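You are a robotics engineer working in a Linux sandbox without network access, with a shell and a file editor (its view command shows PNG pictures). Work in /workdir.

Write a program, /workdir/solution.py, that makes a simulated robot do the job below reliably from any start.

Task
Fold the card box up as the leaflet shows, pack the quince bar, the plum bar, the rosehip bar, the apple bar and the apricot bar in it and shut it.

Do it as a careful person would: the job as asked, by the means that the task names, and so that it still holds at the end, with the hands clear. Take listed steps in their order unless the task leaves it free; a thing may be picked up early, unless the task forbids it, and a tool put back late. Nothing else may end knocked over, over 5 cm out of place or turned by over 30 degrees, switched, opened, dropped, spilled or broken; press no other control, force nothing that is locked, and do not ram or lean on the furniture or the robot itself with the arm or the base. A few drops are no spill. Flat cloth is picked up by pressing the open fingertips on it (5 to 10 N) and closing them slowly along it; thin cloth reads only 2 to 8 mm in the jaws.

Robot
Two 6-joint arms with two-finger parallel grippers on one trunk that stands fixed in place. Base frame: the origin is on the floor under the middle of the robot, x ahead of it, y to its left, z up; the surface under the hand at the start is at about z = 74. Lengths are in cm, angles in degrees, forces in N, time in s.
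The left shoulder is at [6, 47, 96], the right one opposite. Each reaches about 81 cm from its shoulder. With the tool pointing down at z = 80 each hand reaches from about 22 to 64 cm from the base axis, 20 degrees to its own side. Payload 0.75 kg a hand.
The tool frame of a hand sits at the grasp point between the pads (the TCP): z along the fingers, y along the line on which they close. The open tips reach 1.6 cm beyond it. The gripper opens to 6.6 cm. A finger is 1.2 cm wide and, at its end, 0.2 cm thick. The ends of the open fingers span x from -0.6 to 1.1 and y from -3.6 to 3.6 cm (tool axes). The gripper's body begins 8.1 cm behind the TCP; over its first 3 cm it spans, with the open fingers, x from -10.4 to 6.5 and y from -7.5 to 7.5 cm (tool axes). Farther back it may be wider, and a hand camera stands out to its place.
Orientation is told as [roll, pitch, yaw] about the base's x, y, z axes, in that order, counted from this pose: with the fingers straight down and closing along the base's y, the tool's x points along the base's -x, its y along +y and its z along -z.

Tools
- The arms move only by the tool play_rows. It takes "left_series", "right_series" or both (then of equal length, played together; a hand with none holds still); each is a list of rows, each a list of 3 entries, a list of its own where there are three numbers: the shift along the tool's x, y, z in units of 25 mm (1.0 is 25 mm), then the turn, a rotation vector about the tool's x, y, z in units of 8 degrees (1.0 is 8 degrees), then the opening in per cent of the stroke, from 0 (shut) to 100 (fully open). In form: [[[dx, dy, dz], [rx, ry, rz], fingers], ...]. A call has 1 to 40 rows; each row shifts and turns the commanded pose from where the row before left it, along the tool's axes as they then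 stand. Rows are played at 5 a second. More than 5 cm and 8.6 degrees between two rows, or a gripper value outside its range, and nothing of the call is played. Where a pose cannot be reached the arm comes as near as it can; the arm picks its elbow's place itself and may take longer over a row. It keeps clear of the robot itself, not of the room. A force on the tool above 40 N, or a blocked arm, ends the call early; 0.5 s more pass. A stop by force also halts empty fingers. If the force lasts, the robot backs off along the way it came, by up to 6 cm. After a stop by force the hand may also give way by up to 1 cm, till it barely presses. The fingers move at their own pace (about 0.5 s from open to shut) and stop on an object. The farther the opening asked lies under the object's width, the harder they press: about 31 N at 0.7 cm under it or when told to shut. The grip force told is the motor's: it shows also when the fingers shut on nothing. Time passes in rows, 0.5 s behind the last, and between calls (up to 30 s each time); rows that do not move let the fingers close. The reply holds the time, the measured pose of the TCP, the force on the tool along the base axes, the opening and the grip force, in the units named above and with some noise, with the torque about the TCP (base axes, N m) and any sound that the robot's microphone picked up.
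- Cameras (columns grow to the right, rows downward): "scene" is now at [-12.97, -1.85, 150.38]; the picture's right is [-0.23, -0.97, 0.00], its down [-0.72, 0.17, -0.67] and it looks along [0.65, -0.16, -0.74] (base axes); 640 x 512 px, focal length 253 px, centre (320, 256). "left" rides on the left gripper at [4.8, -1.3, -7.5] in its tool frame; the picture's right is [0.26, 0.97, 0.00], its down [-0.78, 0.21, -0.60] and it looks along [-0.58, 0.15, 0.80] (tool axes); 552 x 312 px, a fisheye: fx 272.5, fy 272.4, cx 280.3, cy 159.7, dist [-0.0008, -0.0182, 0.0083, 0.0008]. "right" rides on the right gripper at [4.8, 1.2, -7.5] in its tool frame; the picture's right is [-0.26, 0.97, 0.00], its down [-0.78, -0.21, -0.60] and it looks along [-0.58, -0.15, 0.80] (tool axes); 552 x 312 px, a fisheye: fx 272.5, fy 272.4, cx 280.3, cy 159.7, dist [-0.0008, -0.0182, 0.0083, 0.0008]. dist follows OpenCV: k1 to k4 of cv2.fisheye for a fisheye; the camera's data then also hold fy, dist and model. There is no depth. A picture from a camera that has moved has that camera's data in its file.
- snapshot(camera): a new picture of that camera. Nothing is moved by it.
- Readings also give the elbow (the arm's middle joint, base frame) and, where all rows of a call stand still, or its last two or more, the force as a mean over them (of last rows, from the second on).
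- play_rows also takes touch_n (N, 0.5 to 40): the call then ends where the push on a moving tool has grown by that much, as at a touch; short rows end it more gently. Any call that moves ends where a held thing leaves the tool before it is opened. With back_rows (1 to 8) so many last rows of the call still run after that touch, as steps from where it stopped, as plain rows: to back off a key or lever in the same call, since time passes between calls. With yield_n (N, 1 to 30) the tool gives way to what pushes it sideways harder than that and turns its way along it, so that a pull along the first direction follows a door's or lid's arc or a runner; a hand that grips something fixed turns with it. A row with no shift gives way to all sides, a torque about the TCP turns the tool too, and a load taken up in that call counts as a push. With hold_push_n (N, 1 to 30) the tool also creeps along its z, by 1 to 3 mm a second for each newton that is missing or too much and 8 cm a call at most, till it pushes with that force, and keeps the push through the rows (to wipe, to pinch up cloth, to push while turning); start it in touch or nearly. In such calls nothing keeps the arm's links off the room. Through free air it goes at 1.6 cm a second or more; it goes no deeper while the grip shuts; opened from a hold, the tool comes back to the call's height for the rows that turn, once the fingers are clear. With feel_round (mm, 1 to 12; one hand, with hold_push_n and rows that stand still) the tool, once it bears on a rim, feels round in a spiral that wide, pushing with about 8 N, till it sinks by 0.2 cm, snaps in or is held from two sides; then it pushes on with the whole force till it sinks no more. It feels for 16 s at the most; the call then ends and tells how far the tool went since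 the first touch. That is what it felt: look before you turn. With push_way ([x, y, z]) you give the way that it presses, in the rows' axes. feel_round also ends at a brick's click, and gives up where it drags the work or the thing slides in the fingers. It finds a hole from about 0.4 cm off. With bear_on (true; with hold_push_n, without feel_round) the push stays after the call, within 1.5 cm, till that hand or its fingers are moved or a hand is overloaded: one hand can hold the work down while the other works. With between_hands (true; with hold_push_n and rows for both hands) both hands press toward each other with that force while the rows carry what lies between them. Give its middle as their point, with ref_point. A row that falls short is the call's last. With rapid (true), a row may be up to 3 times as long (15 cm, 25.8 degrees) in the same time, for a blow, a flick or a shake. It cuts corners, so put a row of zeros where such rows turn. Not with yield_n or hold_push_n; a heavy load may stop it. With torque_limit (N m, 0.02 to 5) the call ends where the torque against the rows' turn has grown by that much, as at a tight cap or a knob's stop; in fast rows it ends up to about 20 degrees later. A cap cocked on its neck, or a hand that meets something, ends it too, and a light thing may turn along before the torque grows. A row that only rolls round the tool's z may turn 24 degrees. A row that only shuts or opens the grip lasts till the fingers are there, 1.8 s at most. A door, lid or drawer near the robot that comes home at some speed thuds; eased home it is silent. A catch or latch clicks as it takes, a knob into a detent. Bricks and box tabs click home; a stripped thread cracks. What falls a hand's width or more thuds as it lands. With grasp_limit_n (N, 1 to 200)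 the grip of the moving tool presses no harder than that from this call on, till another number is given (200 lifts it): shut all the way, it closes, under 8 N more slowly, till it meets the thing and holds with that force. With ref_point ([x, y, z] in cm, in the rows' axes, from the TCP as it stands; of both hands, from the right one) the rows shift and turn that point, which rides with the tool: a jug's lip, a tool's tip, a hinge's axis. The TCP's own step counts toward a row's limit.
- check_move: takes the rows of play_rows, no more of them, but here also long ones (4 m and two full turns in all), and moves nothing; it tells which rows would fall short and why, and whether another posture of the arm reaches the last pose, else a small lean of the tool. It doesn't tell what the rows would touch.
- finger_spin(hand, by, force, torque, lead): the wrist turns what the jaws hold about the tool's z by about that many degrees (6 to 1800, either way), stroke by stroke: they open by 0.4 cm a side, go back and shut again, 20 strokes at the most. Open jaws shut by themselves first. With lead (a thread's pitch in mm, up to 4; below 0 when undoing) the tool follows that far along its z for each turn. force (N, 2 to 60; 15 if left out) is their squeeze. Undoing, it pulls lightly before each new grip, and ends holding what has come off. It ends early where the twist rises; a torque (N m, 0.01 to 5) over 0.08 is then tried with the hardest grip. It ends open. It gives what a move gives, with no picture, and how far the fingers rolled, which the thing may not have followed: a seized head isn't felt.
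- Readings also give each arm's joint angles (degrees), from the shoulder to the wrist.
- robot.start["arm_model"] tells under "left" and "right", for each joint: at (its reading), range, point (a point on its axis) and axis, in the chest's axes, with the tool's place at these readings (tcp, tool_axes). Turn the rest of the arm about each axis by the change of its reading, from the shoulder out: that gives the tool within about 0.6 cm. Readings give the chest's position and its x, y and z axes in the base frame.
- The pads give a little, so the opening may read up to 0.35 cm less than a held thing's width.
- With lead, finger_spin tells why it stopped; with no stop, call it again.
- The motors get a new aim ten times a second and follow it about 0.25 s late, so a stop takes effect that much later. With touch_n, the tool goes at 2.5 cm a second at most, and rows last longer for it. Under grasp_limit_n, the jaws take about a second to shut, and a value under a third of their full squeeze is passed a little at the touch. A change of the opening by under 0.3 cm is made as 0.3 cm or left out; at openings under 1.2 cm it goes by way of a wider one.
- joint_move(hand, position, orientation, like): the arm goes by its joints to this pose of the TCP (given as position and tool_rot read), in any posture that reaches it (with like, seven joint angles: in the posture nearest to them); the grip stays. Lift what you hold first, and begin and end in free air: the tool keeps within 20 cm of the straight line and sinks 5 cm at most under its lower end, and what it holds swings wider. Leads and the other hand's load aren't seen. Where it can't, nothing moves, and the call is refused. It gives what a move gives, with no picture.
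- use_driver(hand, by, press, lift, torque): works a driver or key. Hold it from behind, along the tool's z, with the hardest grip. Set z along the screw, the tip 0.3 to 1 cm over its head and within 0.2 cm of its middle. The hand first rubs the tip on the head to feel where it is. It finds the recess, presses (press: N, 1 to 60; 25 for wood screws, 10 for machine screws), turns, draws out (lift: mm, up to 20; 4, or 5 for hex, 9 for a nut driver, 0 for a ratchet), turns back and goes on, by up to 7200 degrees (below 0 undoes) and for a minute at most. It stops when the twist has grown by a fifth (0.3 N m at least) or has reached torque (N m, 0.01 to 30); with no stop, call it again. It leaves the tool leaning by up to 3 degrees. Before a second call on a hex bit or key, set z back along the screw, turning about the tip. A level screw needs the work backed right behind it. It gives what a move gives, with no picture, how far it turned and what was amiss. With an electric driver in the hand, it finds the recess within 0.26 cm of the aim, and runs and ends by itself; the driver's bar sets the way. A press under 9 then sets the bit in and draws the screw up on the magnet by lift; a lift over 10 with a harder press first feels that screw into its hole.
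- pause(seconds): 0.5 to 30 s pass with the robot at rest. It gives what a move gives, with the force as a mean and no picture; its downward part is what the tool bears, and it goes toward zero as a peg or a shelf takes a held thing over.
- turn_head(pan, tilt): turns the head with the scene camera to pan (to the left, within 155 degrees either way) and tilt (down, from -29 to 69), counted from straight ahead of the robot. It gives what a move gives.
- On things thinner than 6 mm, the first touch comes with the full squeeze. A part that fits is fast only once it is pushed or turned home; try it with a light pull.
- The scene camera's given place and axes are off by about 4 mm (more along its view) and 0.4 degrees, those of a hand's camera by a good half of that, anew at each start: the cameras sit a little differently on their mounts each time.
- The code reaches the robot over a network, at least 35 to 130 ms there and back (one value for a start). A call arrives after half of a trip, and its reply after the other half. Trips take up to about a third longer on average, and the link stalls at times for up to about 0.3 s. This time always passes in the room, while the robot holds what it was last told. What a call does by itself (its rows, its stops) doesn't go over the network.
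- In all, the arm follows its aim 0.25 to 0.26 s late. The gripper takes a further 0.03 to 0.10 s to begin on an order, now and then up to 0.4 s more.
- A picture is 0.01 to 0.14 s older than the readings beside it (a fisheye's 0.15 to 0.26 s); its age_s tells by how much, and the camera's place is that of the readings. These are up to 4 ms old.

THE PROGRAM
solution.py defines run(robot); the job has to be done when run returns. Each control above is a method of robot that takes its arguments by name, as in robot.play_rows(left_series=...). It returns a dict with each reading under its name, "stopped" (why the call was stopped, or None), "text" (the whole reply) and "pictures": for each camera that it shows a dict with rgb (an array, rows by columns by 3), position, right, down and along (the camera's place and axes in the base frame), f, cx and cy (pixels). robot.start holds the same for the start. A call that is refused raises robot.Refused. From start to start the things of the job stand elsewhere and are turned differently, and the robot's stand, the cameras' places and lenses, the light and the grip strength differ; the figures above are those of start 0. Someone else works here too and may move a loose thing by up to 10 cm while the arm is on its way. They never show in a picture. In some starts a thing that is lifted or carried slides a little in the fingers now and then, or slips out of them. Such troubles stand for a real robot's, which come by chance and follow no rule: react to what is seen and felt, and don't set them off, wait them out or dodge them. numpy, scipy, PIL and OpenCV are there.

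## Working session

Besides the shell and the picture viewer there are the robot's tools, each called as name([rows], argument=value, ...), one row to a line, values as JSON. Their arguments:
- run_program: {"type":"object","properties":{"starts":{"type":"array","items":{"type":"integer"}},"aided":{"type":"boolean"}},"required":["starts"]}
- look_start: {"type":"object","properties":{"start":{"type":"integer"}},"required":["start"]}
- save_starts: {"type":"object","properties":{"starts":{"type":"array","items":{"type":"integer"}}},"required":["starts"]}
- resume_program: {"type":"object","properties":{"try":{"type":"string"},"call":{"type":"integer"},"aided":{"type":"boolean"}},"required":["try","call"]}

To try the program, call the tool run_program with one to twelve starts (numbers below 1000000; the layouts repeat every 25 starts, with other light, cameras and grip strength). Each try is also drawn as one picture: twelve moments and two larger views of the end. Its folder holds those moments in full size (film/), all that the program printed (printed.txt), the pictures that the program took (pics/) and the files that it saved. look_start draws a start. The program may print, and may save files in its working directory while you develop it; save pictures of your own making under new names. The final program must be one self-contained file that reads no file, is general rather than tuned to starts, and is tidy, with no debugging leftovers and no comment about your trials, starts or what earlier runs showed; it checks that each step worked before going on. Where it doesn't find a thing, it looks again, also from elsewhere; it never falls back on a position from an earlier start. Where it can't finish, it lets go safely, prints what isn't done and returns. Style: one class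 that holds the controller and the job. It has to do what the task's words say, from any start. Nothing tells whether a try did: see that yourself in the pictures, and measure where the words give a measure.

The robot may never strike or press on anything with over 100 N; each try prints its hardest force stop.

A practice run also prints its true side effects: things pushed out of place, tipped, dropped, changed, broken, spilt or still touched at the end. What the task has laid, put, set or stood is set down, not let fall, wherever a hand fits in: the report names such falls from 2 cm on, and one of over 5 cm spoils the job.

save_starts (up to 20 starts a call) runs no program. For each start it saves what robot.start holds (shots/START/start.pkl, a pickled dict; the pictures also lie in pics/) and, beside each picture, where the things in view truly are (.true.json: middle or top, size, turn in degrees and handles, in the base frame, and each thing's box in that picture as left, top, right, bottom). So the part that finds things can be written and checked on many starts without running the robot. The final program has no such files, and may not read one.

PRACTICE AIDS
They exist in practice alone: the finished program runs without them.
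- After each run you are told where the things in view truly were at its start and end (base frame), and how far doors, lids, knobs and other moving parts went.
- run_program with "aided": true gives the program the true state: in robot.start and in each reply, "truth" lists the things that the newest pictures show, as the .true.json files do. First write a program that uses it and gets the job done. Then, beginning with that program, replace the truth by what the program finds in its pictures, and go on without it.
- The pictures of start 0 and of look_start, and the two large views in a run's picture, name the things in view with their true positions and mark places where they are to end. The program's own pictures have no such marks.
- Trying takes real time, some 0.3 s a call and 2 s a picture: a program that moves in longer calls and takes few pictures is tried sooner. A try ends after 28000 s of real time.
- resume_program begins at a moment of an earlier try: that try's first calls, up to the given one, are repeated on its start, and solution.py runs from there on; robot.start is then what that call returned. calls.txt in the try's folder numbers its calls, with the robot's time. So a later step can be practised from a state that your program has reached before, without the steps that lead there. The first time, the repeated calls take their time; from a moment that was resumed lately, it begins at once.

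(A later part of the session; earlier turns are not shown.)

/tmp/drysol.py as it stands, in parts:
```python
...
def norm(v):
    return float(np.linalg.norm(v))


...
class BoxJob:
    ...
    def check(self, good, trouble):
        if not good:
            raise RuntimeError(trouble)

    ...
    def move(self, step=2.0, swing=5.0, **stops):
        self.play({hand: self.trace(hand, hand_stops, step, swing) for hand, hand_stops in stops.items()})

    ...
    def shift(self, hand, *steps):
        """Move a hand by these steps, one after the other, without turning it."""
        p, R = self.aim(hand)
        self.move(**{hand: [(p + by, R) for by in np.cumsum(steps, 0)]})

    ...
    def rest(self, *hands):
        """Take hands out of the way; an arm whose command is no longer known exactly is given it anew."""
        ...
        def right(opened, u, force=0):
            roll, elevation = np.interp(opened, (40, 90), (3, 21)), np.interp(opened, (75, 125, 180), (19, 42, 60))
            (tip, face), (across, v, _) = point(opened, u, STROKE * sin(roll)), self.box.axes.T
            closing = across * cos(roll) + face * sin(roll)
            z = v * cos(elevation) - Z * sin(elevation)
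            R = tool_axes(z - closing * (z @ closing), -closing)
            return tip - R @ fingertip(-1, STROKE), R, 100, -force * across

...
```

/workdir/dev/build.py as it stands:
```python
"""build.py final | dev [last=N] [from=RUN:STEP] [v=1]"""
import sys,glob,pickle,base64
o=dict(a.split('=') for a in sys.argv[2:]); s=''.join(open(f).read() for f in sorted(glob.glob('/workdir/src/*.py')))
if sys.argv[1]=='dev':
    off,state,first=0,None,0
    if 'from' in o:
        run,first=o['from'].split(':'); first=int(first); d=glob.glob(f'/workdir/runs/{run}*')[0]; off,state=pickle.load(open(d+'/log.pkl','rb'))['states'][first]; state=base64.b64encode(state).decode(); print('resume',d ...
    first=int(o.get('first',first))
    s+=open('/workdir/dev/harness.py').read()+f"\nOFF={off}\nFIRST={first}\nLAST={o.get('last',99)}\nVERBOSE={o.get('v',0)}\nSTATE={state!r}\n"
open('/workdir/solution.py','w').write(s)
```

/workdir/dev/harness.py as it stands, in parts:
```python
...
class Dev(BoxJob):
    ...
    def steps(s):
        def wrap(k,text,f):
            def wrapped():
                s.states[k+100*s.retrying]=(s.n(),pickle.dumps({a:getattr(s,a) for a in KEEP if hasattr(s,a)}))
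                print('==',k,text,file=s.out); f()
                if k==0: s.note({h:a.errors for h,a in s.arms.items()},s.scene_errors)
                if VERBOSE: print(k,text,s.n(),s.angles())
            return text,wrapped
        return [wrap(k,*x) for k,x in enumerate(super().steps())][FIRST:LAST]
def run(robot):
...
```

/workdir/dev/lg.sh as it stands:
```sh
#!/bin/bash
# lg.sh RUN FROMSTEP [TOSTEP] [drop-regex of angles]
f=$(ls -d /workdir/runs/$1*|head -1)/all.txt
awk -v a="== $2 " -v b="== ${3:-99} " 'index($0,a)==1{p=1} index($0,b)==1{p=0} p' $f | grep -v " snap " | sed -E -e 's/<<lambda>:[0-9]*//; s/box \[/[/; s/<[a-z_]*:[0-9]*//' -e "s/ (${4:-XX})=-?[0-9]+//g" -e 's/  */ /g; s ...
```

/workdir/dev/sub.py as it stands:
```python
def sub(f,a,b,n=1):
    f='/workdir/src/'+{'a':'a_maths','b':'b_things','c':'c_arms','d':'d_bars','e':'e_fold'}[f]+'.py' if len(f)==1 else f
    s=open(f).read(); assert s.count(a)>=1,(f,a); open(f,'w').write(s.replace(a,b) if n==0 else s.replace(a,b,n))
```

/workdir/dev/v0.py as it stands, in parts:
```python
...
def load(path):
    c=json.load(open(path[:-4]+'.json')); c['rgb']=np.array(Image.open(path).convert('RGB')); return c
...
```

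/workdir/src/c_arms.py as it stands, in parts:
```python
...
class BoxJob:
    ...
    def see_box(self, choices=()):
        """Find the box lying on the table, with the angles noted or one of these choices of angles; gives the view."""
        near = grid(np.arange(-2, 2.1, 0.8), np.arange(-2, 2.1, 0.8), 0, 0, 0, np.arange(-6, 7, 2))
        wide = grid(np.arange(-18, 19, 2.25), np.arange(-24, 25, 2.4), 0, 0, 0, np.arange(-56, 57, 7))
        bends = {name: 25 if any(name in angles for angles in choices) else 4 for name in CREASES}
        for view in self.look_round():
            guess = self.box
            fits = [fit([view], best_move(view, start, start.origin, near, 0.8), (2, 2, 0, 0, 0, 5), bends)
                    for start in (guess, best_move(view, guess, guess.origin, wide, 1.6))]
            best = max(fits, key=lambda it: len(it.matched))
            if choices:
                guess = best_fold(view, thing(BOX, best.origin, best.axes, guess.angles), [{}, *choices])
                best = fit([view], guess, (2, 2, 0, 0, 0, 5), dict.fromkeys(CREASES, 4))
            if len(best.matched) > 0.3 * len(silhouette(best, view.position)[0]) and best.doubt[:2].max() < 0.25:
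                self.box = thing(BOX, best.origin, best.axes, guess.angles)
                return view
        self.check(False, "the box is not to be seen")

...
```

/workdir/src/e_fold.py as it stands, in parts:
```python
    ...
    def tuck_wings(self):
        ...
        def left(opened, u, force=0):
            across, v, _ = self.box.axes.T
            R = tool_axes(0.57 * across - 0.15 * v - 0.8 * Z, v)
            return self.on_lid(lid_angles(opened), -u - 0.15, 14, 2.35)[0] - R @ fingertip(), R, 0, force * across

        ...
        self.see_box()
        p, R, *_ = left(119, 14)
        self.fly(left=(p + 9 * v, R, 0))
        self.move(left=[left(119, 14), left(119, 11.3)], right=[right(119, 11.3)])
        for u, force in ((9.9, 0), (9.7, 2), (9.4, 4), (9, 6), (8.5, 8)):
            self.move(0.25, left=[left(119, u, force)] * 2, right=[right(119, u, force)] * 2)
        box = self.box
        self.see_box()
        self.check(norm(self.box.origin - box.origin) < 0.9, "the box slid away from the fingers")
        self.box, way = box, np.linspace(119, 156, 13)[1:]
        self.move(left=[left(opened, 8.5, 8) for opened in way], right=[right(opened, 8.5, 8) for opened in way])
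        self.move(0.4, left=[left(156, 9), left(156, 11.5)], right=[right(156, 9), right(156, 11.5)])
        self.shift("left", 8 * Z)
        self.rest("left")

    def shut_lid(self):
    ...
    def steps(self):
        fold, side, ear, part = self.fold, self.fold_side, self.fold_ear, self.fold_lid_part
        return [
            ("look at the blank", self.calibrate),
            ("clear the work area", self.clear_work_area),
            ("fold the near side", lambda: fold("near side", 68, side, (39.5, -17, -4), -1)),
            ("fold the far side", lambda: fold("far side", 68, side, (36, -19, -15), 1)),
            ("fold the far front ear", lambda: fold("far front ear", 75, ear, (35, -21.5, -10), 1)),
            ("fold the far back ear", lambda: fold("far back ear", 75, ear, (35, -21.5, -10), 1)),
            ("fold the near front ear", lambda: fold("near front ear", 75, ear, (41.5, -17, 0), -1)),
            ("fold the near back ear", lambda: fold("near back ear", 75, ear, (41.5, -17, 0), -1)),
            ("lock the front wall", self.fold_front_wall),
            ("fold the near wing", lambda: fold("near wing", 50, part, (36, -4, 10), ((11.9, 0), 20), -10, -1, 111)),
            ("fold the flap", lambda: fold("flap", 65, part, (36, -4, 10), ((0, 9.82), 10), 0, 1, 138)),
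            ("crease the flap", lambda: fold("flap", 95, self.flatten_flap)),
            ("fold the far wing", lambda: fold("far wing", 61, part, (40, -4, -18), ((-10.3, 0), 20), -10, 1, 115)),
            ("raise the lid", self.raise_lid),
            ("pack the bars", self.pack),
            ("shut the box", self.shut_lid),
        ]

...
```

View /tmp/a.png

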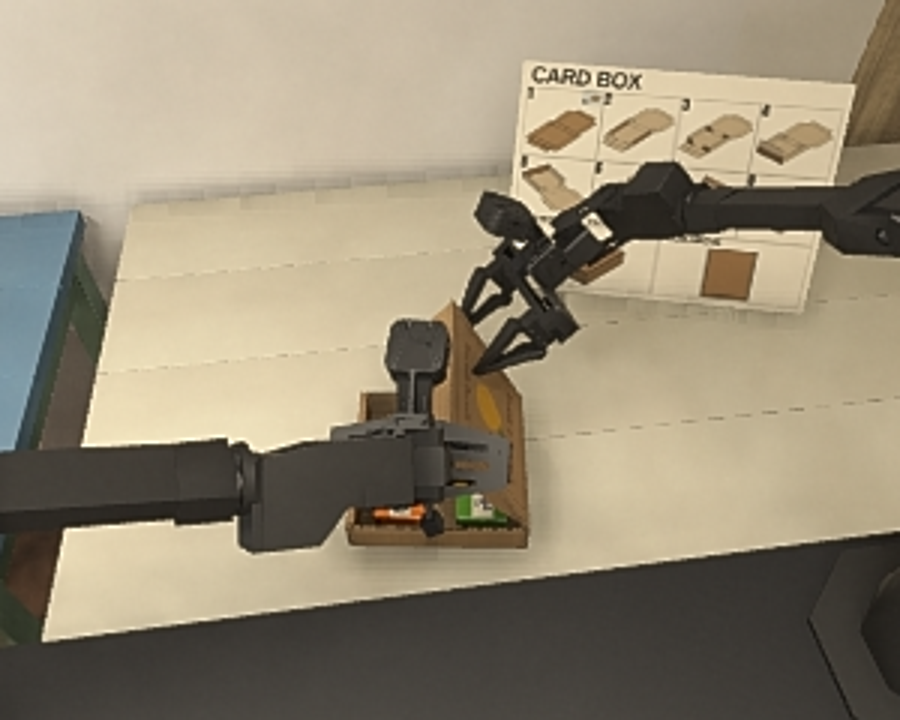

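resume_program(try="071_start14", call=297, aided=true)

```text
start 14: the program ran to its end; ended at 1057 s after 247 calls; force stops 0; side effects: none; picture: runs/075_start14/film.png
truly, at the start (base frame, cm): card box middle [51.1, -21.2, 74.1], turned 173.0 degrees; quince bar middle [34.6, 9.1, 74.9], turned -84.0 degrees; card box inside top [51.1, -21.4, 74.3], turned 173.0 degrees; plum bar middle [30.3, -6.6, 74.9], turned 31.0 degrees; rosehip bar middle [37.1, 1.9, 74.9], turned -95.0 degrees; apple bar middle [41.2, 20.5, 74.9], turned 74.0 degrees; apricot bar middle [46.0, 4.0, 74.9], turned 70.0 degrees; card box right side middle [40.0, -19.9, 74.1], turned to 0.0 degrees (shut 90.0, open 0.0); card box right front ear middle [41.4, -8.1, 74.1], turned to 0.0 degrees (shut 90.0, open 0.0); card box right back ear middle [38.6, -31.5, 74.1], turned to 0.0 degrees (shut 90.0, open 0.0); card box front wall middle [52.5, -9.6, 74.1], turned to -0.0 degrees (shut 90.0, open 0.0); card box inner wall middle [53.1, -4.9, 74.1], turned to 0.0 degrees (shut 90.0, open 0.0); card box wall top middle [52.8, -7.2, 74.1], turned to 0.0 degrees (shut 90.0, open 0.0); card box back wall middle [49.7, -32.9, 74.1], turned to -0.0 degrees (shut 90.0, open 0.0); card box right lid wing middle [38.2, -43.1, 74.1], turned to 0.0 degrees (shut 90.0, open 0.0); card box left side middle [62.3, -22.6, 74.1], turned to 0.0 degrees (shut 90.0, open 0.0)
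truly, at the end (base frame, cm): card box middle [47.3, -1.3, 74.1], turned 137.0 degrees; quince bar middle [47.7, -8.3, 75.2], turned -38.0 degrees; card box inside top [47.2, -1.4, 74.3], turned 137.0 degrees; plum bar middle [46.5, 5.0, 75.2], turned 136.0 degrees; rosehip bar middle [53.8, -1.2, 75.2], turned -39.0 degrees; apple bar middle [40.2, -2.0, 75.2], turned 138.0 degrees; apricot bar middle [47.1, -1.5, 75.2], turned -42.0 degrees; card box lid flap middle [32.9, -16.8, 93.0], turned to 100.3 degrees (shut 90.0, open 0.0); card box left lid wing middle [42.8, -19.7, 85.7], turned to 70.4 degrees (shut 90.0, open 0.0); card box lid middle [35.3, -14.2, 84.7], turned to 12.5 degrees (shut 90.0, open 0.0); card box right lid wing middle [29.1, -7.0, 85.7], turned to 63.2 degrees (shut 90.0, open 0.0); card box left back ear middle [46.0, -12.8, 76.2], turned to 89.4 degrees (shut 90.0, open 0.0); card box right side middle [40.6, 5.0, 76.2], turned to 88.4 degrees (shut 90.0, open 0.0); card box back wall middle [39.7, -9.5, 75.6], turned to 44.3 degrees (shut 90.0, open 0.0); iron ring weight middle [32.0, 73.2, 75.3], turned -90.0 degrees; card box wall top middle [53.7, 5.5, 78.3], turned to 78.4 degrees (shut 90.0, open 0.0)
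truly, parts that move: card box right side turns from 90 (shut) to 0 (open) degrees: 0 at the start, 0 to 146.4 on the way, 88.4 at the end; card box right front ear turns from 90 (shut) to 0 (open) degrees: 0 at the start, -24.6 to 152.3 on the way, 89.5 at the end; card box right back ear turns from 90 (shut) to 0 (open) degrees: 0 at the start, -24.9 to 152.3 on the way, 89.9 at the end; card box front wall turns from 90 (shut) to 0 (open) degrees: -0 at the start, -16.1 to 90.8 on the way, 89.4 at the end; card box inner wall turns from 90 (shut) to 0 (open) degrees: 0 at the start, 0 to 111.8 on the way, 100.4 at the end; card box wall top turns from 90 (shut) to 0 (open) degrees: 0 at the start, -0.7 to 97.8 on the way, 78.4 at the end; card box back wall turns from 90 (shut) to 0 (open) degrees: -0 at the start, -1.7 to 90.6 on the way, 44.3 at the end; card box right lid wing turns from 90 (shut) to 0 (open) degrees: 0 at the start, 0 to 110.1 on the way, 63.2 at the end
484 Trouble with the step 'shut the box': the box slid away from the fingers.
510 Trouble with the step 'shut the box': the box slid away from the fingers.
536 Trouble with the step 'shut the box': the box slid away from the fingers.
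543 Trouble with the step 'shut the box': the right hand cannot reach [54.4  5.2 89.5].
544 Trouble with the step 'shut the box': the right hand cannot reach [54.4  5.2 89.5].
Not done: shut the box.
end 544 R=88 L=88 RF=90 LF=90 RB=90 LB=89 F=89 T=78 I=100 B=44 Lid=12 RW=63 LW=70 Fl=100 | RW63/63 Fl81/80 Fl102/100 LW65/67 worst sight [ 0.54  0.39 90.38] 561s
```

```bash
cd /workdir; dev/lg.sh 075_start14 15 99 'R|L|RF|LF|RB|LB|F|T|I|Fl' | sed -n '14,30p;62,100p'
```

```text
478 tuck_wings:1342 l e[0.5 -0. -0.2] F[-1 13 0] w0.0/24 r e[0.4 -0.1 -0.2] F[11 4 -3] w6.5/0 [35.1 -7.3 0. ] [0 0 -10] B=91 Lid=28 RW=63 LW=67
479 tuck_wings:1344 l e[-0.4 -0.3 -0.2] F[-5 13 1] w0.0/23 r e[0.2 -0.1 -0.2] F[12 4 -3] w6.5/0 [35.1 -7.3 0. ] [0 0 -10] B=91 Lid=28 RW=64 LW=67
480 tuck_wings:1344 l e[0.5 -0.2 0. ] F[-6 12 0] w0.0/24 r e[-0. 0. -0.1] F[12 4 -4] w6.6/1 [35.8 -6. 0. ] [0 0 -16] B=91 Lid=28 RW=65 LW=72
481 tuck_wings:1344 l e[0.6 -0.2 0. ] F[-9 14 1] w0.0/24 r e[-0.3 0.2 -0. ] F[16 4 -2] w6.6/2 [35.9 -5.9 0. ] [0 0 -16] B=91 Lid=28 RW=64 LW=91
482 tuck_wings:1344 l e[0.5 -0.4 0.3] F[-12 12 1] w0.0/24 r e[-0.3 0.1 0.1] F[17 2 -2] w6.6/2 [36.2 -6. 0. ] [0 0 -15] B=91 Lid=27 RW=64 LW=114
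483 tuck_wings:1344 l e[0. -0.5 0.2] F[-18 17 1] w0.0/24 r e[0.1 -0.1 0.2] F[24 3 -2] w6.6/2 [36.3 -6. 0. ] [0 0 -15] B=91 Lid=26 RW=64 LW=119
 seen off [0.06 -0.1 0.19]
 CHECK the box slid away from the fingers
485 let_go:1376 r e[1.5 -1.1 0.2] F[17 2 -2] w6.6/2 [38.2 -6.3 0. ] [0 0 -20] B=90 Lid=26 RW=64 LW=117
486 let_go:1379 r e[0.2 -0. -0.1] F[0 1 -6] w6.5/0 [39.3 -4.1 0. ] [0 0 -37] B=89 Lid=21 RW=63 LW=69
487 rest:693 r e[0.1 0.1 0. ] F[7 2 2] w6.5/0 [39.3 -4.1 0. ] [0 0 -37] B=89 Lid=21 RW=63 LW=69
488 let_go:1376 l e[0.6 -0.3 0.1] F[0 -4 0] w2.0/0 [39.3 -4.1 0. ] [0 0 -37] B=81 Lid=20 RW=63 LW=69
489 let_go:1379 l e[0.1 -0.1 -0.3] F[0 2 -6] w2.0/0 [39.3 -4. 0. ] [0 0 -38] B=41 Lid=11 RW=63 LW=69
490 rest:693 l e[0.1 -0.2 0.1] F[9 -4 2] w6.6/0 [39.3 -4. 0. ] [0 0 -38] B=41 Lid=11 RW=63 LW=69
== 15 shut the box
 seen off [0.11 -0.23 0.33]
 seen off [0.11 -0.22 0.28]
522 place:1045 l e[0. 0. -0.2] F[-1 3 5] w0.8/33 [34.9 -7.5 0. ] [0 0 -11] B=40 Lid=11 RW=63 LW=70
 seen off [0.05 -0.3 -0.1 ]
524 tuck_wings:1333 r e[0. -0.1 -0. ] F[2 -1 4] w6.5/0 [34.9 -7.5 0. ] [0 0 -11] B=40 Lid=11 RW=63 LW=70
525 tuck_wings:1334 r e[0.1 0. 0.1] F[-10 -6 2] w6.6/0 [34.9 -7.5 0. ] [0 0 -11] B=91 Lid=28 RW=63 LW=70
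526 tuck_wings:1335 l e[-0. 0.1 -0.5] F[-1 2 2] w3.9/0 [34.9 -7.5 0. ] [0 0 -11] B=91 Lid=28 RW=63 LW=70
527 tuck_wings:1336 l e[0.3 -0. -0.2] F[7 -11 -5] w3.9/0 [34.9 -7.3 0. ] [0 0 -11] B=91 Lid=27 RW=63 LW=70
 seen off [0.1 -0.15 0.13]
529 tuck_wings:1341 l e[0.2 -0.2 -0.3] F[3 -11 -3] w0.0/24 [34.9 -7.3 0. ] [0 0 -11] B=91 Lid=27 RW=63 LW=70
530 tuck_wings:1342 l e[0.6 -0.3 -0.2] F[-2 14 0] w0.0/24 r e[0.4 -0.1 0. ] F[-5 -3 2] w6.5/0 [34.9 -7.3 0. ] [0 0 -10] B=91 Lid=28 RW=63 LW=70
531 tuck_wings:1344 l e[-0.3 -0.5 -0.1] F[-5 13 0] w0.0/24 r e[-0. -0.1 -0.1] F[12 3 -3] w6.5/0 [35. -7.2 0. ] [0 0 -11] B=91 Lid=28 RW=64 LW=70
532 tuck_wings:1344 l e[0.4 -0.5 0. ] F[-6 5 1] w0.0/24 r e[-0.2 0.1 -0.1] F[12 4 -4] w6.6/1 [35.3 -7. 0. ] [0 0 -12] B=91 Lid=30 RW=69 LW=76
533 tuck_wings:1344 l e[0.7 -0.3 0.2] F[-9 14 -1] w0.0/25 r e[-0.3 0.1 0. ] F[16 2 -3] w6.6/2 [35.9 -6.2 0. ] [0 0 -17] B=91 Lid=28 RW=64 LW=98
534 tuck_wings:1344 l e[0.6 -0.4 0.2] F[-12 14 1] w0.0/24 r e[-0.3 -0. 0.2] F[19 3 -2] w6.6/2 [36.2 -6.2 0. ] [0 0 -17] B=91 Lid=28 RW=64 LW=117
535 tuck_wings:1344 l e[0.2 -0.5 0.2] F[-17 18 1] w0.0/24 r e[0.2 -0.3 0.3] F[24 1 -3] w6.6/2 [36.3 -6.3 0. ] [0 0 -17] B=91 Lid=27 RW=64 LW=121
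 seen off [0.07 -0.13 0.24]
 CHECK the box slid away from the fingers
537 let_go:1376 r e[1.5 -1.3 0.3] F[14 0 -2] w6.6/2 [38.2 -6.6 0. ] [0 0 -22] B=91 Lid=26 RW=64 LW=119
538 let_go:1379 r e[0.4 -0.3 0.1] F[0 -1 -6] w6.5/0 [47.3 -1.3 0. ] [0 0 -43] B=65 Lid=16 RW=63 LW=71
539 rest:693 r e[0. 0.2 0.1] F[8 2 2] w6.5/0 [47.3 -1.3 0. ] [0 0 -43] B=65 Lid=16 RW=63 LW=70
540 let_go:1376 l e[1. -0.3 -0. ] F[1 -8 0] w2.0/0 [47.3 -1.3 0. ] [0 0 -43] B=44 Lid=12 RW=63 LW=70
541 let_go:1379 l e[0.6 -0.1 -0.3] F[0 0 -6] w2.0/0 [47.3 -1.3 0. ] [0 0 -43] B=44 Lid=12 RW=63 LW=70
542 rest:693 l e[-0. -0.1 0. ] F[7 -3 2] w6.6/0 [47.3 -1.3 0. ] [0 0 -43] B=44 Lid=12 RW=63 LW=70
== 15 shut the box
 seen off [0.54 0.12 90.38]
 CHECK the right hand cannot reach [54.4 5.2 89.5]
== 15 shut the box
 seen off [0.54 0.13 90.32]
 CHECK the right hand cannot reach [54.4 5.2 89.5]
```

```bash
cd /workdir; cat src/a_maths.py | sed -n 1,155p; cat src/d_bars.py
```

```text
"""Fold a flat card box, pack five bars in it and shut it, with two arms.

Lengths are in cm, angles in degrees, forces in N. The box's own axes are u (to its far side wall),
v (to its front wall, which lies to the robot's left) and up.
"""
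import re
from contextlib import suppress
from types import SimpleNamespace

import cv2
import numpy as np
from scipy.ndimage import map_coordinates
from scipy.optimize import least_squares
from scipy.spatial.transform import Rotation

X, Y, Z = np.eye(3)
TABLE = 74.0


# ---------------------------------------------------------------------- geometry

def sin(a):
    return np.sin(np.radians(a))


def cos(a):
    return np.cos(np.radians(a))


def norm(v):
    return float(np.linalg.norm(v))


def unit(v):
    return np.asarray(v, float) / np.linalg.norm(v, axis=-1, keepdims=True)


def turn(v):
    """Rotation matrix of a rotation vector."""
    a = np.sqrt(v[0] ** 2 + v[1] ** 2 + v[2] ** 2)
    if a < 1e-9:
        return np.eye(3)
    k = np.array([[0, -v[2], v[1]], [v[2], 0, -v[0]], [-v[1], v[0], 0]]) / a
    return np.eye(3) + sin(a) * k + (1 - cos(a)) * k @ k


def turn_of(m):
    return np.degrees(Rotation.from_matrix(m).as_rotvec())


def heading(axes):
    return np.degrees(np.arctan2(axes[1, 0] - axes[0, 1], axes[0, 0] + axes[1, 1]))


def grid(*ranges):
    return np.stack(np.meshgrid(*ranges), -1).reshape(-1, len(ranges)).astype(float)


def tool_axes(z, y):
    """Tool frame with the fingers along z, closing as nearly along y as they can."""
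    z = unit(z)
    y = unit(np.asarray(y, float) - z * np.dot(y, z))
    return np.column_stack([np.cross(y, z), y, z])


# ---------------------------------------------------------------------- the arms

HANDS = ("left", "right")
JOINTS = [0, 1, 3, 4, 5, 6]
TOOL_DOWN = np.diag([-1.0, 1.0, -1.0])
JOINT_DRAG = np.array([0.23, 0.72, 0.6, 0.16, 0.2, 0.33])     # how far friction holds a joint back
JOINT_STIFFNESS = np.array([0.9, 4.6, 4.0, 0.22, 0.65, 0.2])  # N m per degree
STROKE = 6.6
WRIST = 20.0
# usual size of an arm's errors: joint offsets, the camera's shift and turn, the shoulder's shift and turn
ARM_ERRORS = np.r_[1.5, 1.5, 1.5, 4, 3, 4, [0.2] * 3, [0.25] * 3, [0.8] * 3, [0.5] * 3]
SCENE_ERRORS = np.r_[[0.5] * 3, [0.4] * 3]


def forward(arm, q):
    """Tool position, axes and Jacobian (per degree) of an ideal arm."""
    rot, shift, points, axes = np.eye(3), np.zeros(3), [], []
    for point, axis, angle in zip(arm.points, arm.axes, q - arm.q0):
        points.append(rot @ point + shift)
        axes.append(rot @ axis)
        rot = rot @ turn(axis * angle)
        shift = points[-1] - rot @ point
    p, axes = rot @ arm.p0 + shift, np.array(axes)
    return p, rot @ arm.R0, np.vstack([np.radians(np.cross(axes, p - np.array(points))).T, axes.T])


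def sag(arm, q):
    """How far the joints give under the arm's own weight."""
    rise = forward(arm, q)[2][2]
    return np.array([0, 0.22 - 1.83 * rise[1] + 1.6 * rise[2], 0.58, -1.95 * rise[3], -1.37 * rise[4], 0])


def inverse(arm, p, R, q):
    """Joint angles near q that give an ideal arm this pose, or None."""
    q = np.array(q, float)
    for _ in range(40):
        p1, R1, jac = forward(arm, q)
        err = np.r_[p - p1, turn_of(R @ R1.T)]
        if np.abs(err).max() < 2e-3:
            return q
        step = np.linalg.solve(jac.T @ jac + 1e-4 * np.eye(6), jac.T @ err)
        q += step * min(1, 25 / np.abs(step).max())
    return None


def true_pose(arm, q, errors=None):
    """Where the tool really is at these joint readings."""
    errors = arm.errors if errors is None else errors
    p, R, _ = forward(arm, q + errors[:6])
    lean = turn(errors[15:18])
    return arm.shoulder + lean @ (p - arm.shoulder) + errors[12:15], lean @ R


def joints_for(arm, p, R, q):
    """Joint readings near q at which the tool really has this pose, or None."""
    lean = turn(arm.errors[15:18])
    q = inverse(arm, arm.shoulder + lean.T @ (p - arm.errors[12:15] - arm.shoulder), lean.T @ R, q + arm.errors[:6])
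    if q is None:
        return None
    q = (q - arm.errors[:6] + 180) % 360 - 180
    return q if np.all(q > arm.limits[:, 0] + 1) and np.all(q < arm.limits[:, 1] - 1) else None


def posture(arm, p, R):
    """Joint readings for a pose, elbow up and wrist bent down, or None."""
    wrist, now = p - WRIST * R[:, 2] - arm.shoulder, arm.p0 - WRIST * arm.R0[:, 2] - arm.shoulder
    swing = np.degrees(np.arctan2(wrist[1], wrist[0]) - np.arctan2(now[1], now[0]))
    q = np.array([arm.q0[0] + swing * arm.axes[0][2], 10, 90, 0, 70, 0.0])
    R1 = forward(arm, q)[1]
    R1 = turn(turn_of(Rotation.align_vectors([R[:, 2]], [R1[:, 2]])[0].as_matrix())) @ R1
    q[5] = turn_of(R1.T @ R)[2] * np.sign(arm.axes[5] @ arm.R0[:, 2])
    return joints_for(arm, p, R, q)


def stretch(arm, p, R):
    """Distance from the shoulder to the wrist at a tool pose."""
    return norm(p - WRIST * R[:, 2] - arm.shoulder)


def camera_pose(arm, q, errors):
    """Where the hand's camera really is at these joint readings, and its axes."""
    p, R = true_pose(arm, q, errors)
    return p + R @ (arm.mount[0] + errors[6:9]), R @ turn(errors[9:12]) @ arm.mount[1]


def fingertip(side=0, width=0.0):
    """End of a finger's pad in the tool frame; side is +1 or -1 along the tool's y."""
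    return np.array([0.25, side * width / 2, 1.6])


    # ------------------------------------------------------------------ bars

    def can_dip(self, hand, p, R, margin):
        """Whether a hand can come down to this pose and stay clear of the robot's deck."""
        rear = min((p + R @ (x, y, -9))[0] for x, y in ((7, 0), (-12, 0), (0, 8), (0, -8)))
        return rear > 20 + margin and all(self.reaches(hand, p + by, R, 57.5 - margin) for by in (0, 5 * Z, R @ HOVER))

    def grasps(self, hand, bar, tilts=(PACK_TILT, 35, 45), leads=None):
        """Ways (lead, tilt) for a hand to take a bar, the easiest first."""
        ways = []
        for lead in leads or (0, 180, 90, 270, 12, -12, 168, 192, 24, -24, 156, 204, 83, 97, 263, 277):
            for tilt in tilts:
                p, R = bar_grasp(bar, lead, tilt)
                tight = any(clearance(other, p + R @ fingertip(side, 7.4)) < 0.8
                            for other in self.bars if other is not bar for side in (-1, 1))
                cost = abs((lead + 45) % 90 - 45) + 20 * (abs(sin(lead)) > 0.7) + tilt / 2 + 60 * tight
                ways.append((cost + 4 * max(0, stretch(self.arms[hand], p, R) - 54), p, R, lead, tilt))
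        for _, p, R, lead, tilt in sorted(ways, key=lambda way: way[0]):
            if self.can_dip(hand, p, R, 0):
                yield lead, tilt

    def packing_grasp(self, bar):
        return next(self.grasps("left", bar, (PACK_TILT,), (0, 180)), None)

    def pick(self, hand, expected, lead, tilt):
        """Take a bar, after a look from above it; tells whether it is in the fingers."""
        p, R = bar_grasp(expected, lead, tilt)
        self.fly(**{hand: (p + R @ HOVER, R, 100)})
        self.wait(0.6)
        bar = fit_bar(self.look(hand), expected.origin)
        if bar.axes[:, 0] @ expected.axes[:, 0] < 0:
            bar.axes = bar.axes @ turn(180 * Z)
        if bar.score < 0.75 or norm(bar.origin - expected.origin) > 1.5 or bar.axes[:, 0] @ expected.axes[:, 0] < cos(25):
            return False
        p, R = bar_grasp(bar, lead, tilt)
        self.move(1.5, **{hand: [(p + 3 * Z, R), (p, R), (p, R)]})
        if self.pose(hand)[0][2] < p[2] + 0.8:
            self.grip(hand, 0, grasp_limit_n=6)
            if abs(self.width(hand) - (5.7 if abs(sin(lead)) > 0.7 else 4.3)) < 0.7:
                return True
            self.grip(hand, 100)
        self.shift(hand, 6 * Z)
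        return False

    def set_down(self, hand, p, R, way):
        """Carry the bar in the fingers low over the table, then by way of these offsets to a pose, and let it go."""
        self.shift(hand, 3.5 * Z)
        self.fly(**{hand: (p + way[0], R)})
        self.check(self.width(hand) > 3.5, "a bar slipped from the fingers")
        self.move(1.5, **{hand: [(p + by, R) for by in way[1:]] + [(p + Z, R), (p, R), (p, R, 0, -1.5 * Z)]})
        self.check(self.width(hand) > 3.5, "a bar slipped from the fingers")
        self.grip(hand, min(100, (self.width(hand) + 0.7) / STROKE * 100))
        self.shift(hand, 7 * Z)

    def free_place(self, hand, view, lead, tilt):
        """A tool pose that sets a bar down beside the work, or for the right hand where the left can take it."""
        x, y = PLAN[..., 0], PLAN[..., 1]
        zone = (x > 27) & (x < 53) & ((y > PARK_LINE + 0.5) & (y < 36) if hand == "left" else (y > -8) & (y < 16))
        room = bare_table(view, [self.box, *self.bars])
        cost = PLAN @ (0.25, 1, 0) if hand == "left" else np.linalg.norm(PLAN[..., :2] - (40, 4), axis=2)
        cost, free = cost + 6 * np.maximum(0, 5.4 - room), zone & (room > 4.6)
        for place in PLAN[free][np.argsort(cost[free])][:600:3]:
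            away = heading(self.outward(hand, place) @ TOOL_DOWN) - 90
            for way in (180, away, away - 25, away + 25) if hand == "left" else (away, away + 25, away - 25):
                bar = thing(BAR, place, turn(Z * way))
                if all(self.can_dip(hand, *bar_grasp(bar, 0, lean), 1.2) for lean in (tilt, PACK_TILT)):
                    return bar_grasp(bar, 0, tilt)
        self.check(False, "there is no free place for a bar")

    def park(self, bars, view):
        """Move one of these bars to where the left hand can pack it, or for a start into its reach."""
        for hand in HANDS:
            for bar in sorted(bars, key=lambda bar: -bar.origin[1]):
                way = next(self.grasps(hand, bar), None)
                if way:
                    goal = self.free_place(hand, view, *way)
                    if self.pick(hand, bar, *way):
                        self.set_down(hand, *goal, [3.5 * Z])
                    self.rest(hand)
                    return
        self.check(False, "a bar is out of reach")

    def clear_work_area(self):
        for _ in range(14):
            view = self.see_bars()
            astray = [bar for bar in self.bars if bar.origin[1] < PARK_LINE or not self.packing_grasp(bar)]
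            if not astray:
                return
            self.park(astray, view)
        self.check(False, "bars still lie where the box is to be folded")

    def free_slot(self):
        """The next place in the box for a bar: on the floor, or if no room is left there, on another bar."""
        taken = np.reshape(self.packed, (-1, 2))
        for slot in SLOTS:
            gaps = np.abs(taken - slot)
            if np.all((gaps[:, 0] > 4) & (gaps[:, 1] > 3) | (gaps[:, 0] > 6.5) | (gaps[:, 1] > 6.5)):
                return np.r_[slot, 0.3]
        return np.r_[min(taken, key=lambda place: np.linalg.norm(SLOTS - place, axis=1).min()), 2.1]

    def pack(self):
        for _ in range(14):
            self.see_box()
            view = self.see_bars()
            if len(self.packed) == len(WRAPPERS):
                return
            self.check(self.bars, "a bar is not to be seen")
            ready = [bar for bar in self.bars if self.packing_grasp(bar)]
            if not ready:
                self.park(self.bars, view)
                continue
            bar, slot = min(ready, key=lambda bar: bar.origin[1]), self.free_slot()
            outside = self.box.axes @ Y * (14.5 - slot[1])
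            if self.pick("left", bar, *self.packing_grasp(bar)):
                self.set_down("left", *bar_grasp(thing(BAR, at(self.box, slot), self.box.axes), 180, PACK_TILT),
                              [outside + (3.8 - slot[2]) * Z, outside + (5.9 - slot[2]) * Z, (5.9 - slot[2]) * Z])
                self.packed.append(slot[:2])
            self.rest("left")
        self.check(False, "not all bars are in the box")
```

```bash
cd /workdir; python3 - <<'E'
import json,glob
o={}
for f in sorted(glob.glob('shots/*/pics/*scene.true.json')):
    s=int(f.split('/')[1]); t=json.load(open(f)); t=t if isinstance(t,list) else t.get('things',t)
    for x in t:
        if x['name']=='card box': o[s]=(round((x['yaw']%360)-180),round(x['centre'][0]),round(x['centre'][1]))
print(sorted(set(o.values())))
E
grep -l -i "moved" runs/*/printed.txt | head -20
sed -i 's/enumerate(super().steps())\]\[FIRST:LAST\]/enumerate(super().steps()) if k not in SKIP][FIRST:LAST]/' dev/harness.py; sed -i "s/LAST={o.get('last',99)}/LAST={o.get('last',99)}\\\\nSKIP=[{o.get('skip','')}]/" dev/build.py; tail -3 dev/build.py
```

```text
[(-36, 50, -26), (-28, 39, -27), (-28, 46, -29), (-24, 39, -16), (-17, 32, -22), (-15, 46, -14), (-13, 41, -24), (-12, 47, -21), (-10, 38, -30), (-7, 34, -19), (-7, 51, -21), (-4, 39, -24), (-3, 34, -29), (-3, 40, -26), (-3, 48, -18), (-2, 45, -26), (0, 32, -25), (2, 49, -24), (4, 34, -26), (7, 41, -24), (13, 36, -32), (13, 40, -28), (13, 40, -12), (19, 35, -20), (23, 39, -8)]
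runs/033_start17/printed.txt
    first=int(o.get('first',first))
    s+=open('/workdir/dev/harness.py').read()+f"\nOFF={off}\nFIRST={first}\nLAST={o.get('last',99)}\nSKIP=[{o.get('skip','')}]\nVERBOSE={o.get('v',0)}\nSTATE={state!r}\n"
open('/workdir/solution.py','w').write(s)
```

```bash
cd /workdir; python3 - <<'E'
exec(open('/workdir/dev/sub.py').read())
sub('c','np.arange(-56, 57, 7)','np.arange(-42, 43, 7)')
sub('e','-10, -1, 111)','-10, -1, 133)')
sub('e','''        self.check(norm(self.box.origin - box.origin) < 0.9, "the box slid away from the fingers")
        self.box, way = box, np.linspace(119, 156, 13)[1:]
        self.move(left=[left(opened, 8.5, 8) for opened in way], right=[right(opened, 8.5, 8) for opened in way])
        self.move(0.4, left=[left(156, 9), left(156, 11.5)], right=[right(156, 9), right(156, 11.5)])
        self.shift("left", 8 * Z)
        self.rest("left")
''','''        squeezed, self.box = norm(self.box.origin - box.origin) < 0.9, box
        way, out = np.linspace(119, 156, 13) if squeezed else [119], 11.5 if squeezed else 13.5
        self.move(left=[left(opened, 8.5, 8) for opened in way], right=[right(opened, 8.5, 8) for opened in way])
        self.move(0.4, left=[left(way[-1], u) for u in (9, out)], right=[right(way[-1], u) for u in (9, out)])
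        self.shift("left", 8 * Z)
        self.rest("left")
        self.check(squeezed, "the box slid away from the fingers")
''')
E
python3 dev/build.py dev from=071_start14:9 skip=14
```

```text
resume 071_start14 297
```

resume_program(try="071_start14", call=297, aided=true)

```text
start 14: the program ran to its end; ended at 950 s after 197 calls; force stops 0; side effects: none; picture: runs/076_start14/film.png
truly, at the start (base frame, cm): card box middle [51.1, -21.2, 74.1], turned 173.0 degrees; quince bar middle [34.6, 9.1, 74.9], turned -84.0 degrees; card box inside top [51.1, -21.4, 74.3], turned 173.0 degrees; plum bar middle [30.3, -6.6, 74.9], turned 31.0 degrees; rosehip bar middle [37.1, 1.9, 74.9], turned -95.0 degrees; apple bar middle [41.2, 20.5, 74.9], turned 74.0 degrees; apricot bar middle [46.0, 4.0, 74.9], turned 70.0 degrees; card box right side middle [40.0, -19.9, 74.1], turned to 0.0 degrees (shut 90.0, open 0.0); card box right front ear middle [41.4, -8.1, 74.1], turned to 0.0 degrees (shut 90.0, open 0.0); card box right back ear middle [38.6, -31.5, 74.1], turned to 0.0 degrees (shut 90.0, open 0.0); card box front wall middle [52.5, -9.6, 74.1], turned to -0.0 degrees (shut 90.0, open 0.0); card box inner wall middle [53.1, -4.9, 74.1], turned to 0.0 degrees (shut 90.0, open 0.0); card box wall top middle [52.8, -7.2, 74.1], turned to 0.0 degrees (shut 90.0, open 0.0); card box back wall middle [49.7, -32.9, 74.1], turned to -0.0 degrees (shut 90.0, open 0.0); card box right lid wing middle [38.2, -43.1, 74.1], turned to 0.0 degrees (shut 90.0, open 0.0); card box left side middle [62.3, -22.6, 74.1], turned to 0.0 degrees (shut 90.0, open 0.0)
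truly, at the end (base frame, cm): card box middle [34.6, 5.4, 74.1], turned -172.0 degrees; quince bar middle [39.9, 19.1, 74.9], turned -176.0 degrees; card box inside top [34.6, 5.2, 74.3], turned -172.0 degrees; plum bar middle [47.3, 25.7, 74.9], turned 0.0 degrees; rosehip bar middle [31.1, 26.5, 74.9], turned 180.0 degrees; apple bar middle [30.5, 18.0, 74.9], turned -3.0 degrees; apricot bar middle [49.5, 17.3, 74.9], turned 0.0 degrees; card box lid flap middle [37.8, -18.0, 91.4], turned to 98.8 degrees (shut 90.0, open 0.0); card box wall top middle [33.3, 14.7, 78.3], turned to 78.6 degrees (shut 90.0, open 0.0); card box front wall middle [33.3, 15.0, 76.2], turned to 89.4 degrees (shut 90.0, open 0.0); card box inner wall middle [33.4, 14.3, 76.4], turned to 100.2 degrees (shut 90.0, open 0.0); card box right lid wing middle [28.1, -13.6, 84.9], turned to 77.4 degrees (shut 90.0, open 0.0); card box lid middle [37.2, -13.3, 83.6], turned to 8.2 degrees (shut 90.0, open 0.0); card box left lid wing middle [46.3, -11.1, 84.8], turned to 67.1 degrees (shut 90.0, open 0.0); card box left side middle [43.7, 6.7, 76.2], turned to 88.5 degrees (shut 90.0, open 0.0); card box right side middle [25.5, 4.1, 76.2], turned to 88.5 degrees (shut 90.0, open 0.0)
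truly, parts that move: card box right side turns from 90 (shut) to 0 (open) degrees: 0 at the start, 0 to 88.5 on the way, 88.5 at the end; card box right front ear turns from 90 (shut) to 0 (open) degrees: 0 at the start, 0 to 89.8 on the way, 89.5 at the end; card box right back ear turns from 90 (shut) to 0 (open) degrees: 0 at the start, 0 to 90 on the way, 89.8 at the end; card box front wall turns from 90 (shut) to 0 (open) degrees: -0 at the start, -0 to 90.4 on the way, 89.4 at the end; card box inner wall turns from 90 (shut) to 0 (open) degrees: 0 at the start, 0 to 101.6 on the way, 100.2 at the end; card box wall top turns from 90 (shut) to 0 (open) degrees: 0 at the start, 0 to 79.4 on the way, 78.6 at the end; card box back wall turns from 90 (shut) to 0 (open) degrees: -0 at the start, -1.9 to 75.9 on the way, 40.2 at the end; card box right lid wing turns from 90 (shut) to 0 (open) degrees: 0 at the start, 0 to 132.9 on the way, 77.4 at the end
423 Trouble with the step 'shut the box': the box is not to be seen.
442 Trouble with the step 'shut the box': the box is not to be seen.
455 Trouble with the step 'shut the box': the box is not to be seen.
468 Trouble with the step 'shut the box': the box is not to be seen.
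494 Trouble with the step 'shut the box': the box is not to be seen.
Not done: shut the box.
end 494 R=88 L=88 RF=90 LF=90 RB=90 LB=89 F=89 T=79 I=100 B=40 Lid=8 RW=77 LW=67 Fl=99 | RW78/78 Fl81/80 Fl102/99 LW66/67 worst sight [ 1.56 17.77 23.3 ] 374s
```

```bash
cd /workdir; dev/lg.sh 076_start14 15 99 'R|L|RF|LF|RB|LB|F|T|I|Fl' | sed -n '1,75p'
```

```text
== 15 shut the box
 seen off [0.06 -0.28 0.2 ]
406 take_front_wall:1032 l e[-0. -0.3 0.1] F[-6 10 2] w3.6/0 [34.2 -1.3 0. ] [0 0 -6] B=41 Lid=8 RW=77 LW=67
407 take_front_wall:1033 l e[-0.1 -0.3 -0.2] F[1 -2 4] w3.6/0 [34.2 -1.3 0. ] [0 0 -6] B=41 Lid=8 RW=77 LW=67
408 take_front_wall:1034 l e[-0.1 -0.3 -0.3] F[2 -3 6] w0.8/33 [34.2 -1.8 0. ] [0 0 -6] B=41 Lid=8 RW=77 LW=67
409 place:1045 l e[-0.1 0.1 -0.2] F[-7 12 5] w0.8/33 [35.1 -7.5 0. ] [0 0 -10] B=41 Lid=8 RW=77 LW=67
 seen off [0.05 -0.25 0.12]
411 tuck_wings:1333 r e[0. -0.1 0.1] F[2 -1 3] w6.5/0 [35.1 -7.5 0. ] [0 0 -10] B=39 Lid=7 RW=77 LW=67
412 tuck_wings:1334 r e[0.2 -0.2 -0. ] F[-9 -6 2] w6.5/0 [35.1 -7.6 0. ] [0 0 -10] B=39 Lid=28 RW=77 LW=67
413 tuck_wings:1335 l e[-0. 0. -0.3] F[-3 8 3] w4.0/0 [35.3 -6.1 0. ] [0 0 -5] B=39 Lid=21 RW=77 LW=67
414 tuck_wings:1336 l e[0.3 -0. 0.1] F[7 -11 -4] w3.9/0 [36.5 -1. 0.1] [0 0 8] B=39 Lid=15 RW=77 LW=67
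 seen off [-1.26 -3.07 -23.3 ]
416 tuck_wings:1341 l e[0.2 -0. 0. ] F[2 -10 -2] w0.0/25 [35.5 4.5 0. ] [0 0 13] B=59 Lid=12 RW=77 LW=67
417 tuck_wings:1342 l e[0.4 -0. 0.1] F[-3 12 0] w0.0/24 r e[0.1 -0. -0.3] F[11 5 -3] w6.5/0 [35.2 4.8 0. ] [0 0 12] B=68 Lid=12 RW=77 LW=67
418 tuck_wings:1344 l e[0.2 -0.2 0. ] F[-3 11 0] w0.0/24 r e[0.2 -0.2 -0.3] F[11 5 -3] w6.5/0 [35.2 4.8 0. ] [0 0 12] B=69 Lid=13 RW=77 LW=67
419 tuck_wings:1344 l e[1.2 0.1 0.1] F[-3 11 1] w0.0/24 r e[-0.9 0.5 -0.4] F[11 5 -3] w6.5/0 [35.2 4.8 0. ] [0 0 12] B=72 Lid=13 RW=77 LW=67
420 tuck_wings:1344 l e[2.1 0.4 0.4] F[-3 11 1] w0.0/24 r e[-1.8 1. -0.3] F[11 6 -3] w6.5/0 [35.2 4.8 0. ] [0 0 12] B=74 Lid=14 RW=77 LW=67
421 tuck_wings:1344 l e[3.1 0.8 0.4] F[-3 11 -1] w0.0/25 r e[-2.8 1.5 -0.3] F[9 5 -5] w6.5/0 [34.7 5.2 0. ] [0 0 9] B=74 Lid=14 RW=77 LW=67
422 tuck_wings:1344 l e[4. 1.1 0.6] F[-4 10 0] w0.0/24 r e[-3.6 1.8 -0.3] F[10 7 -4] w6.5/0 [34.5 5.4 0. ] [0 0 8] B=76 Lid=14 RW=77 LW=67
 CHECK the box is not to be seen
424 let_go:1377 r e[-0.4 -0.1 -0.1] F[6 2 -5] w6.5/0 [34.6 5.4 0. ] [0 0 8] B=68 Lid=14 RW=77 LW=67
425 let_go:1380 r e[0.1 -0.1 0.1] F[-1 0 -6] w6.5/0 [34.6 5.4 0. ] [0 0 8] B=40 Lid=8 RW=77 LW=67
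426 rest:693 r e[0. 0. 0.1] F[8 1 1] w6.5/0 [34.6 5.4 0. ] [0 0 8] B=40 Lid=8 RW=77 LW=67
427 let_go:1377 l e[0.4 -0.4 0.3] F[0 0 4] w2.0/0 [34.6 5.4 0. ] [0 0 8] B=40 Lid=8 RW=77 LW=67
428 let_go:1380 l e[0.4 -0.1 -0.2] F[0 1 -7] w2.0/0 [34.6 5.4 0. ] [0 0 8] B=40 Lid=8 RW=77 LW=67
429 rest:693 l e[-0. 0.1 0.1] F[6 -3 1] w6.6/0 [34.6 5.4 0. ] [0 0 8] B=40 Lid=8 RW=77 LW=67
== 15 shut the box
431 look_from:734 l e[-0.2 0.1 -0.1] F[-12 6 -4] w6.6/0 [34.6 5.4 0. ] [0 0 8] B=40 Lid=8 RW=77 LW=67
432 look_from:735 [34.6 5.4 0. ] [0 0 8] B=40 Lid=8 RW=77 LW=67
434 rest:693 l e[0.1 0.1 0.2] F[7 -2 2] w6.6/0 [34.6 5.4 0. ] [0 0 8] B=40 Lid=8 RW=77 LW=67
435 look_from:734 l e[-0.1 0. -0.3] F[-13 10 -4] w6.6/0 [34.6 5.4 0. ] [0 0 8] B=40 Lid=8 RW=77 LW=67
436 look_from:735 [34.6 5.4 0. ] [0 0 8] B=40 Lid=8 RW=77 LW=67
438 rest:693 l e[0.1 -0. -0. ] F[7 -4 1] w6.6/0 [34.6 5.4 0. ] [0 0 8] B=40 Lid=8 RW=77 LW=67
439 look_from:734 r e[0. 0.2 -0.1] F[-10 -6 -4] w6.5/0 [34.6 5.4 0. ] [0 0 8] B=40 Lid=8 RW=77 LW=67
440 look_from:735 [34.6 5.4 0. ] [0 0 8] B=40 Lid=8 RW=77 LW=67
442 rest:693 r e[0. 0.1 0.2] F[7 1 1] w6.5/0 [34.6 5.4 0. ] [0 0 8] B=40 Lid=8 RW=77 LW=67
 CHECK the box is not to be seen
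== 15 shut the box
444 look_from:734 l e[-0. 0.2 -0.1] F[-13 7 -5] w6.6/0 [34.6 5.4 0. ] [0 0 8] B=40 Lid=8 RW=77 LW=67
445 look_from:735 [34.6 5.4 0. ] [0 0 8] B=40 Lid=8 RW=77 LW=67
447 rest:693 l e[0.2 -0.1 -0.1] F[8 -3 3] w6.6/0 [34.6 5.4 0. ] [0 0 8] B=40 Lid=8 RW=77 LW=67
448 look_from:734 l e[-0.2 -0.1 -0. ] F[-14 11 -4] w6.6/0 [34.6 5.4 0. ] [0 0 8] B=40 Lid=8 RW=77 LW=67
449 look_from:735 [34.6 5.4 0. ] [0 0 8] B=40 Lid=8 RW=77 LW=67
451 rest:693 l e[0.1 -0. -0.1] F[8 -5 2] w6.6/0 [34.6 5.4 0. ] [0 0 8] B=40 Lid=8 RW=77 LW=67
452 look_from:734 r e[0.2 0.2 -0.2] F[-9 -6 -3] w6.5/0 [34.6 5.4 0. ] [0 0 8] B=40 Lid=8 RW=77 LW=67
453 look_from:735 [34.6 5.4 0. ] [0 0 8] B=40 Lid=8 RW=77 LW=67
455 rest:693 r e[-0. -0.1 0. ] F[7 2 1] w6.5/0 [34.6 5.4 0. ] [0 0 8] B=40 Lid=8 RW=77 LW=67
 CHECK the box is not to be seen
== 15 shut the box
457 look_from:734 l e[-0.2 0.1 -0.2] F[-13 5 -4] w6.6/0 [34.6 5.4 0. ] [0 0 8] B=40 Lid=8 RW=77 LW=67
458 look_from:735 [34.6 5.4 0. ] [0 0 8] B=40 Lid=8 RW=77 LW=67
460 rest:693 l e[0.2 -0.1 0.1] F[6 -4 2] w6.6/0 [34.6 5.4 0. ] [0 0 8] B=40 Lid=8 RW=77 LW=67
461 look_from:734 l e[0.2 -0.1 -0.2] F[-7 7 -2] w6.6/0 [34.6 5.4 0. ] [0 0 8] B=40 Lid=8 RW=77 LW=67
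462 look_from:735 [34.6 5.4 0. ] [0 0 8] B=40 Lid=8 RW=77 LW=67
464 rest:693 l e[0.2 -0.1 0.2] F[7 -4 2] w6.6/0 [34.6 5.4 0. ] [0 0 8] B=40 Lid=8 RW=77 LW=67
465 look_from:734 r e[0. -0.1 -0.6] F[-8 -6 -2] w6.5/0 [34.6 5.4 0. ] [0 0 8] B=40 Lid=8 RW=77 LW=67
466 look_from:735 [34.6 5.4 0. ] [0 0 8] B=40 Lid=8 RW=77 LW=67
468 rest:693 r e[-0. -0.1 0.1] F[8 3 2] w6.5/0 [34.6 5.4 0. ] [0 0 8] B=40 Lid=8 RW=77 LW=67
 CHECK the box is not to be seen
== 15 shut the box
470 look_from:734 l e[0.1 -0.1 -0. ] F[-12 7 -5] w6.6/0 [34.6 5.4 0. ] [0 0 8] B=40 Lid=8 RW=77 LW=67
471 look_from:735 [34.6 5.4 0. ] [0 0 8] B=40 Lid=8 RW=77 LW=67
473 rest:693 l e[-0. -0.3 -0. ] F[7 -3 2] w6.6/0 [34.6 5.4 0. ] [0 0 8] B=40 Lid=8 RW=77 LW=67
474 look_from:734 l e[-0.1 -0.1 -0.2] F[-12 10 -4] w6.6/0 [34.6 5.4 0. ] [0 0 8] B=40 Lid=8 RW=77 LW=67
475 look_from:735 [34.6 5.4 0. ] [0 0 8] B=40 Lid=8 RW=77 LW=67
477 rest:693 l e[0.1 -0.1 -0. ] F[7 -4 2] w6.6/0 [34.6 5.4 0. ] [0 0 8] B=40 Lid=8 RW=77 LW=67
478 look_from:734 r e[0.1 0.1 0. ] F[-9 -6 -4] w6.5/0 [34.6 5.4 0. ] [0 0 8] B=40 Lid=8 RW=77 LW=67
479 look_from:735 [34.6 5.4 0. ] [0 0 8] B=40 Lid=8 RW=77 LW=67
481 rest:693 r e[-0.1 -0.1 0.3] F[8 2 1] w6.5/0 [34.6 5.4 0. ] [0 0 8] B=40 Lid=8 RW=77 LW=67
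 seen off [1.56 -17.77 -0.01]
483 look_from:734 l e[0. 0.1 -0.2] F[-13 6 -5] w6.6/0 [34.6 5.4 0. ] [0 0 8] B=40 Lid=8 RW=77 LW=67
484 look_from:735 [34.6 5.4 0. ] [0 0 8] B=40 Lid=8 RW=77 LW=67
486 rest:693 l e[0.3 0. -0.2] F[7 -3 2] w6.6/0 [34.6 5.4 0. ] [0 0 8] B=40 Lid=8 RW=77 LW=67
487 look_from:734 l e[0.2 -0.2 0.1] F[-13 11 -4] w6.6/0 [34.6 5.4 0. ] [0 0 8] B=40 Lid=8 RW=77 LW=67
488 look_from:735 [34.6 5.4 0. ] [0 0 8] B=40 Lid=8 RW=77 LW=67
```

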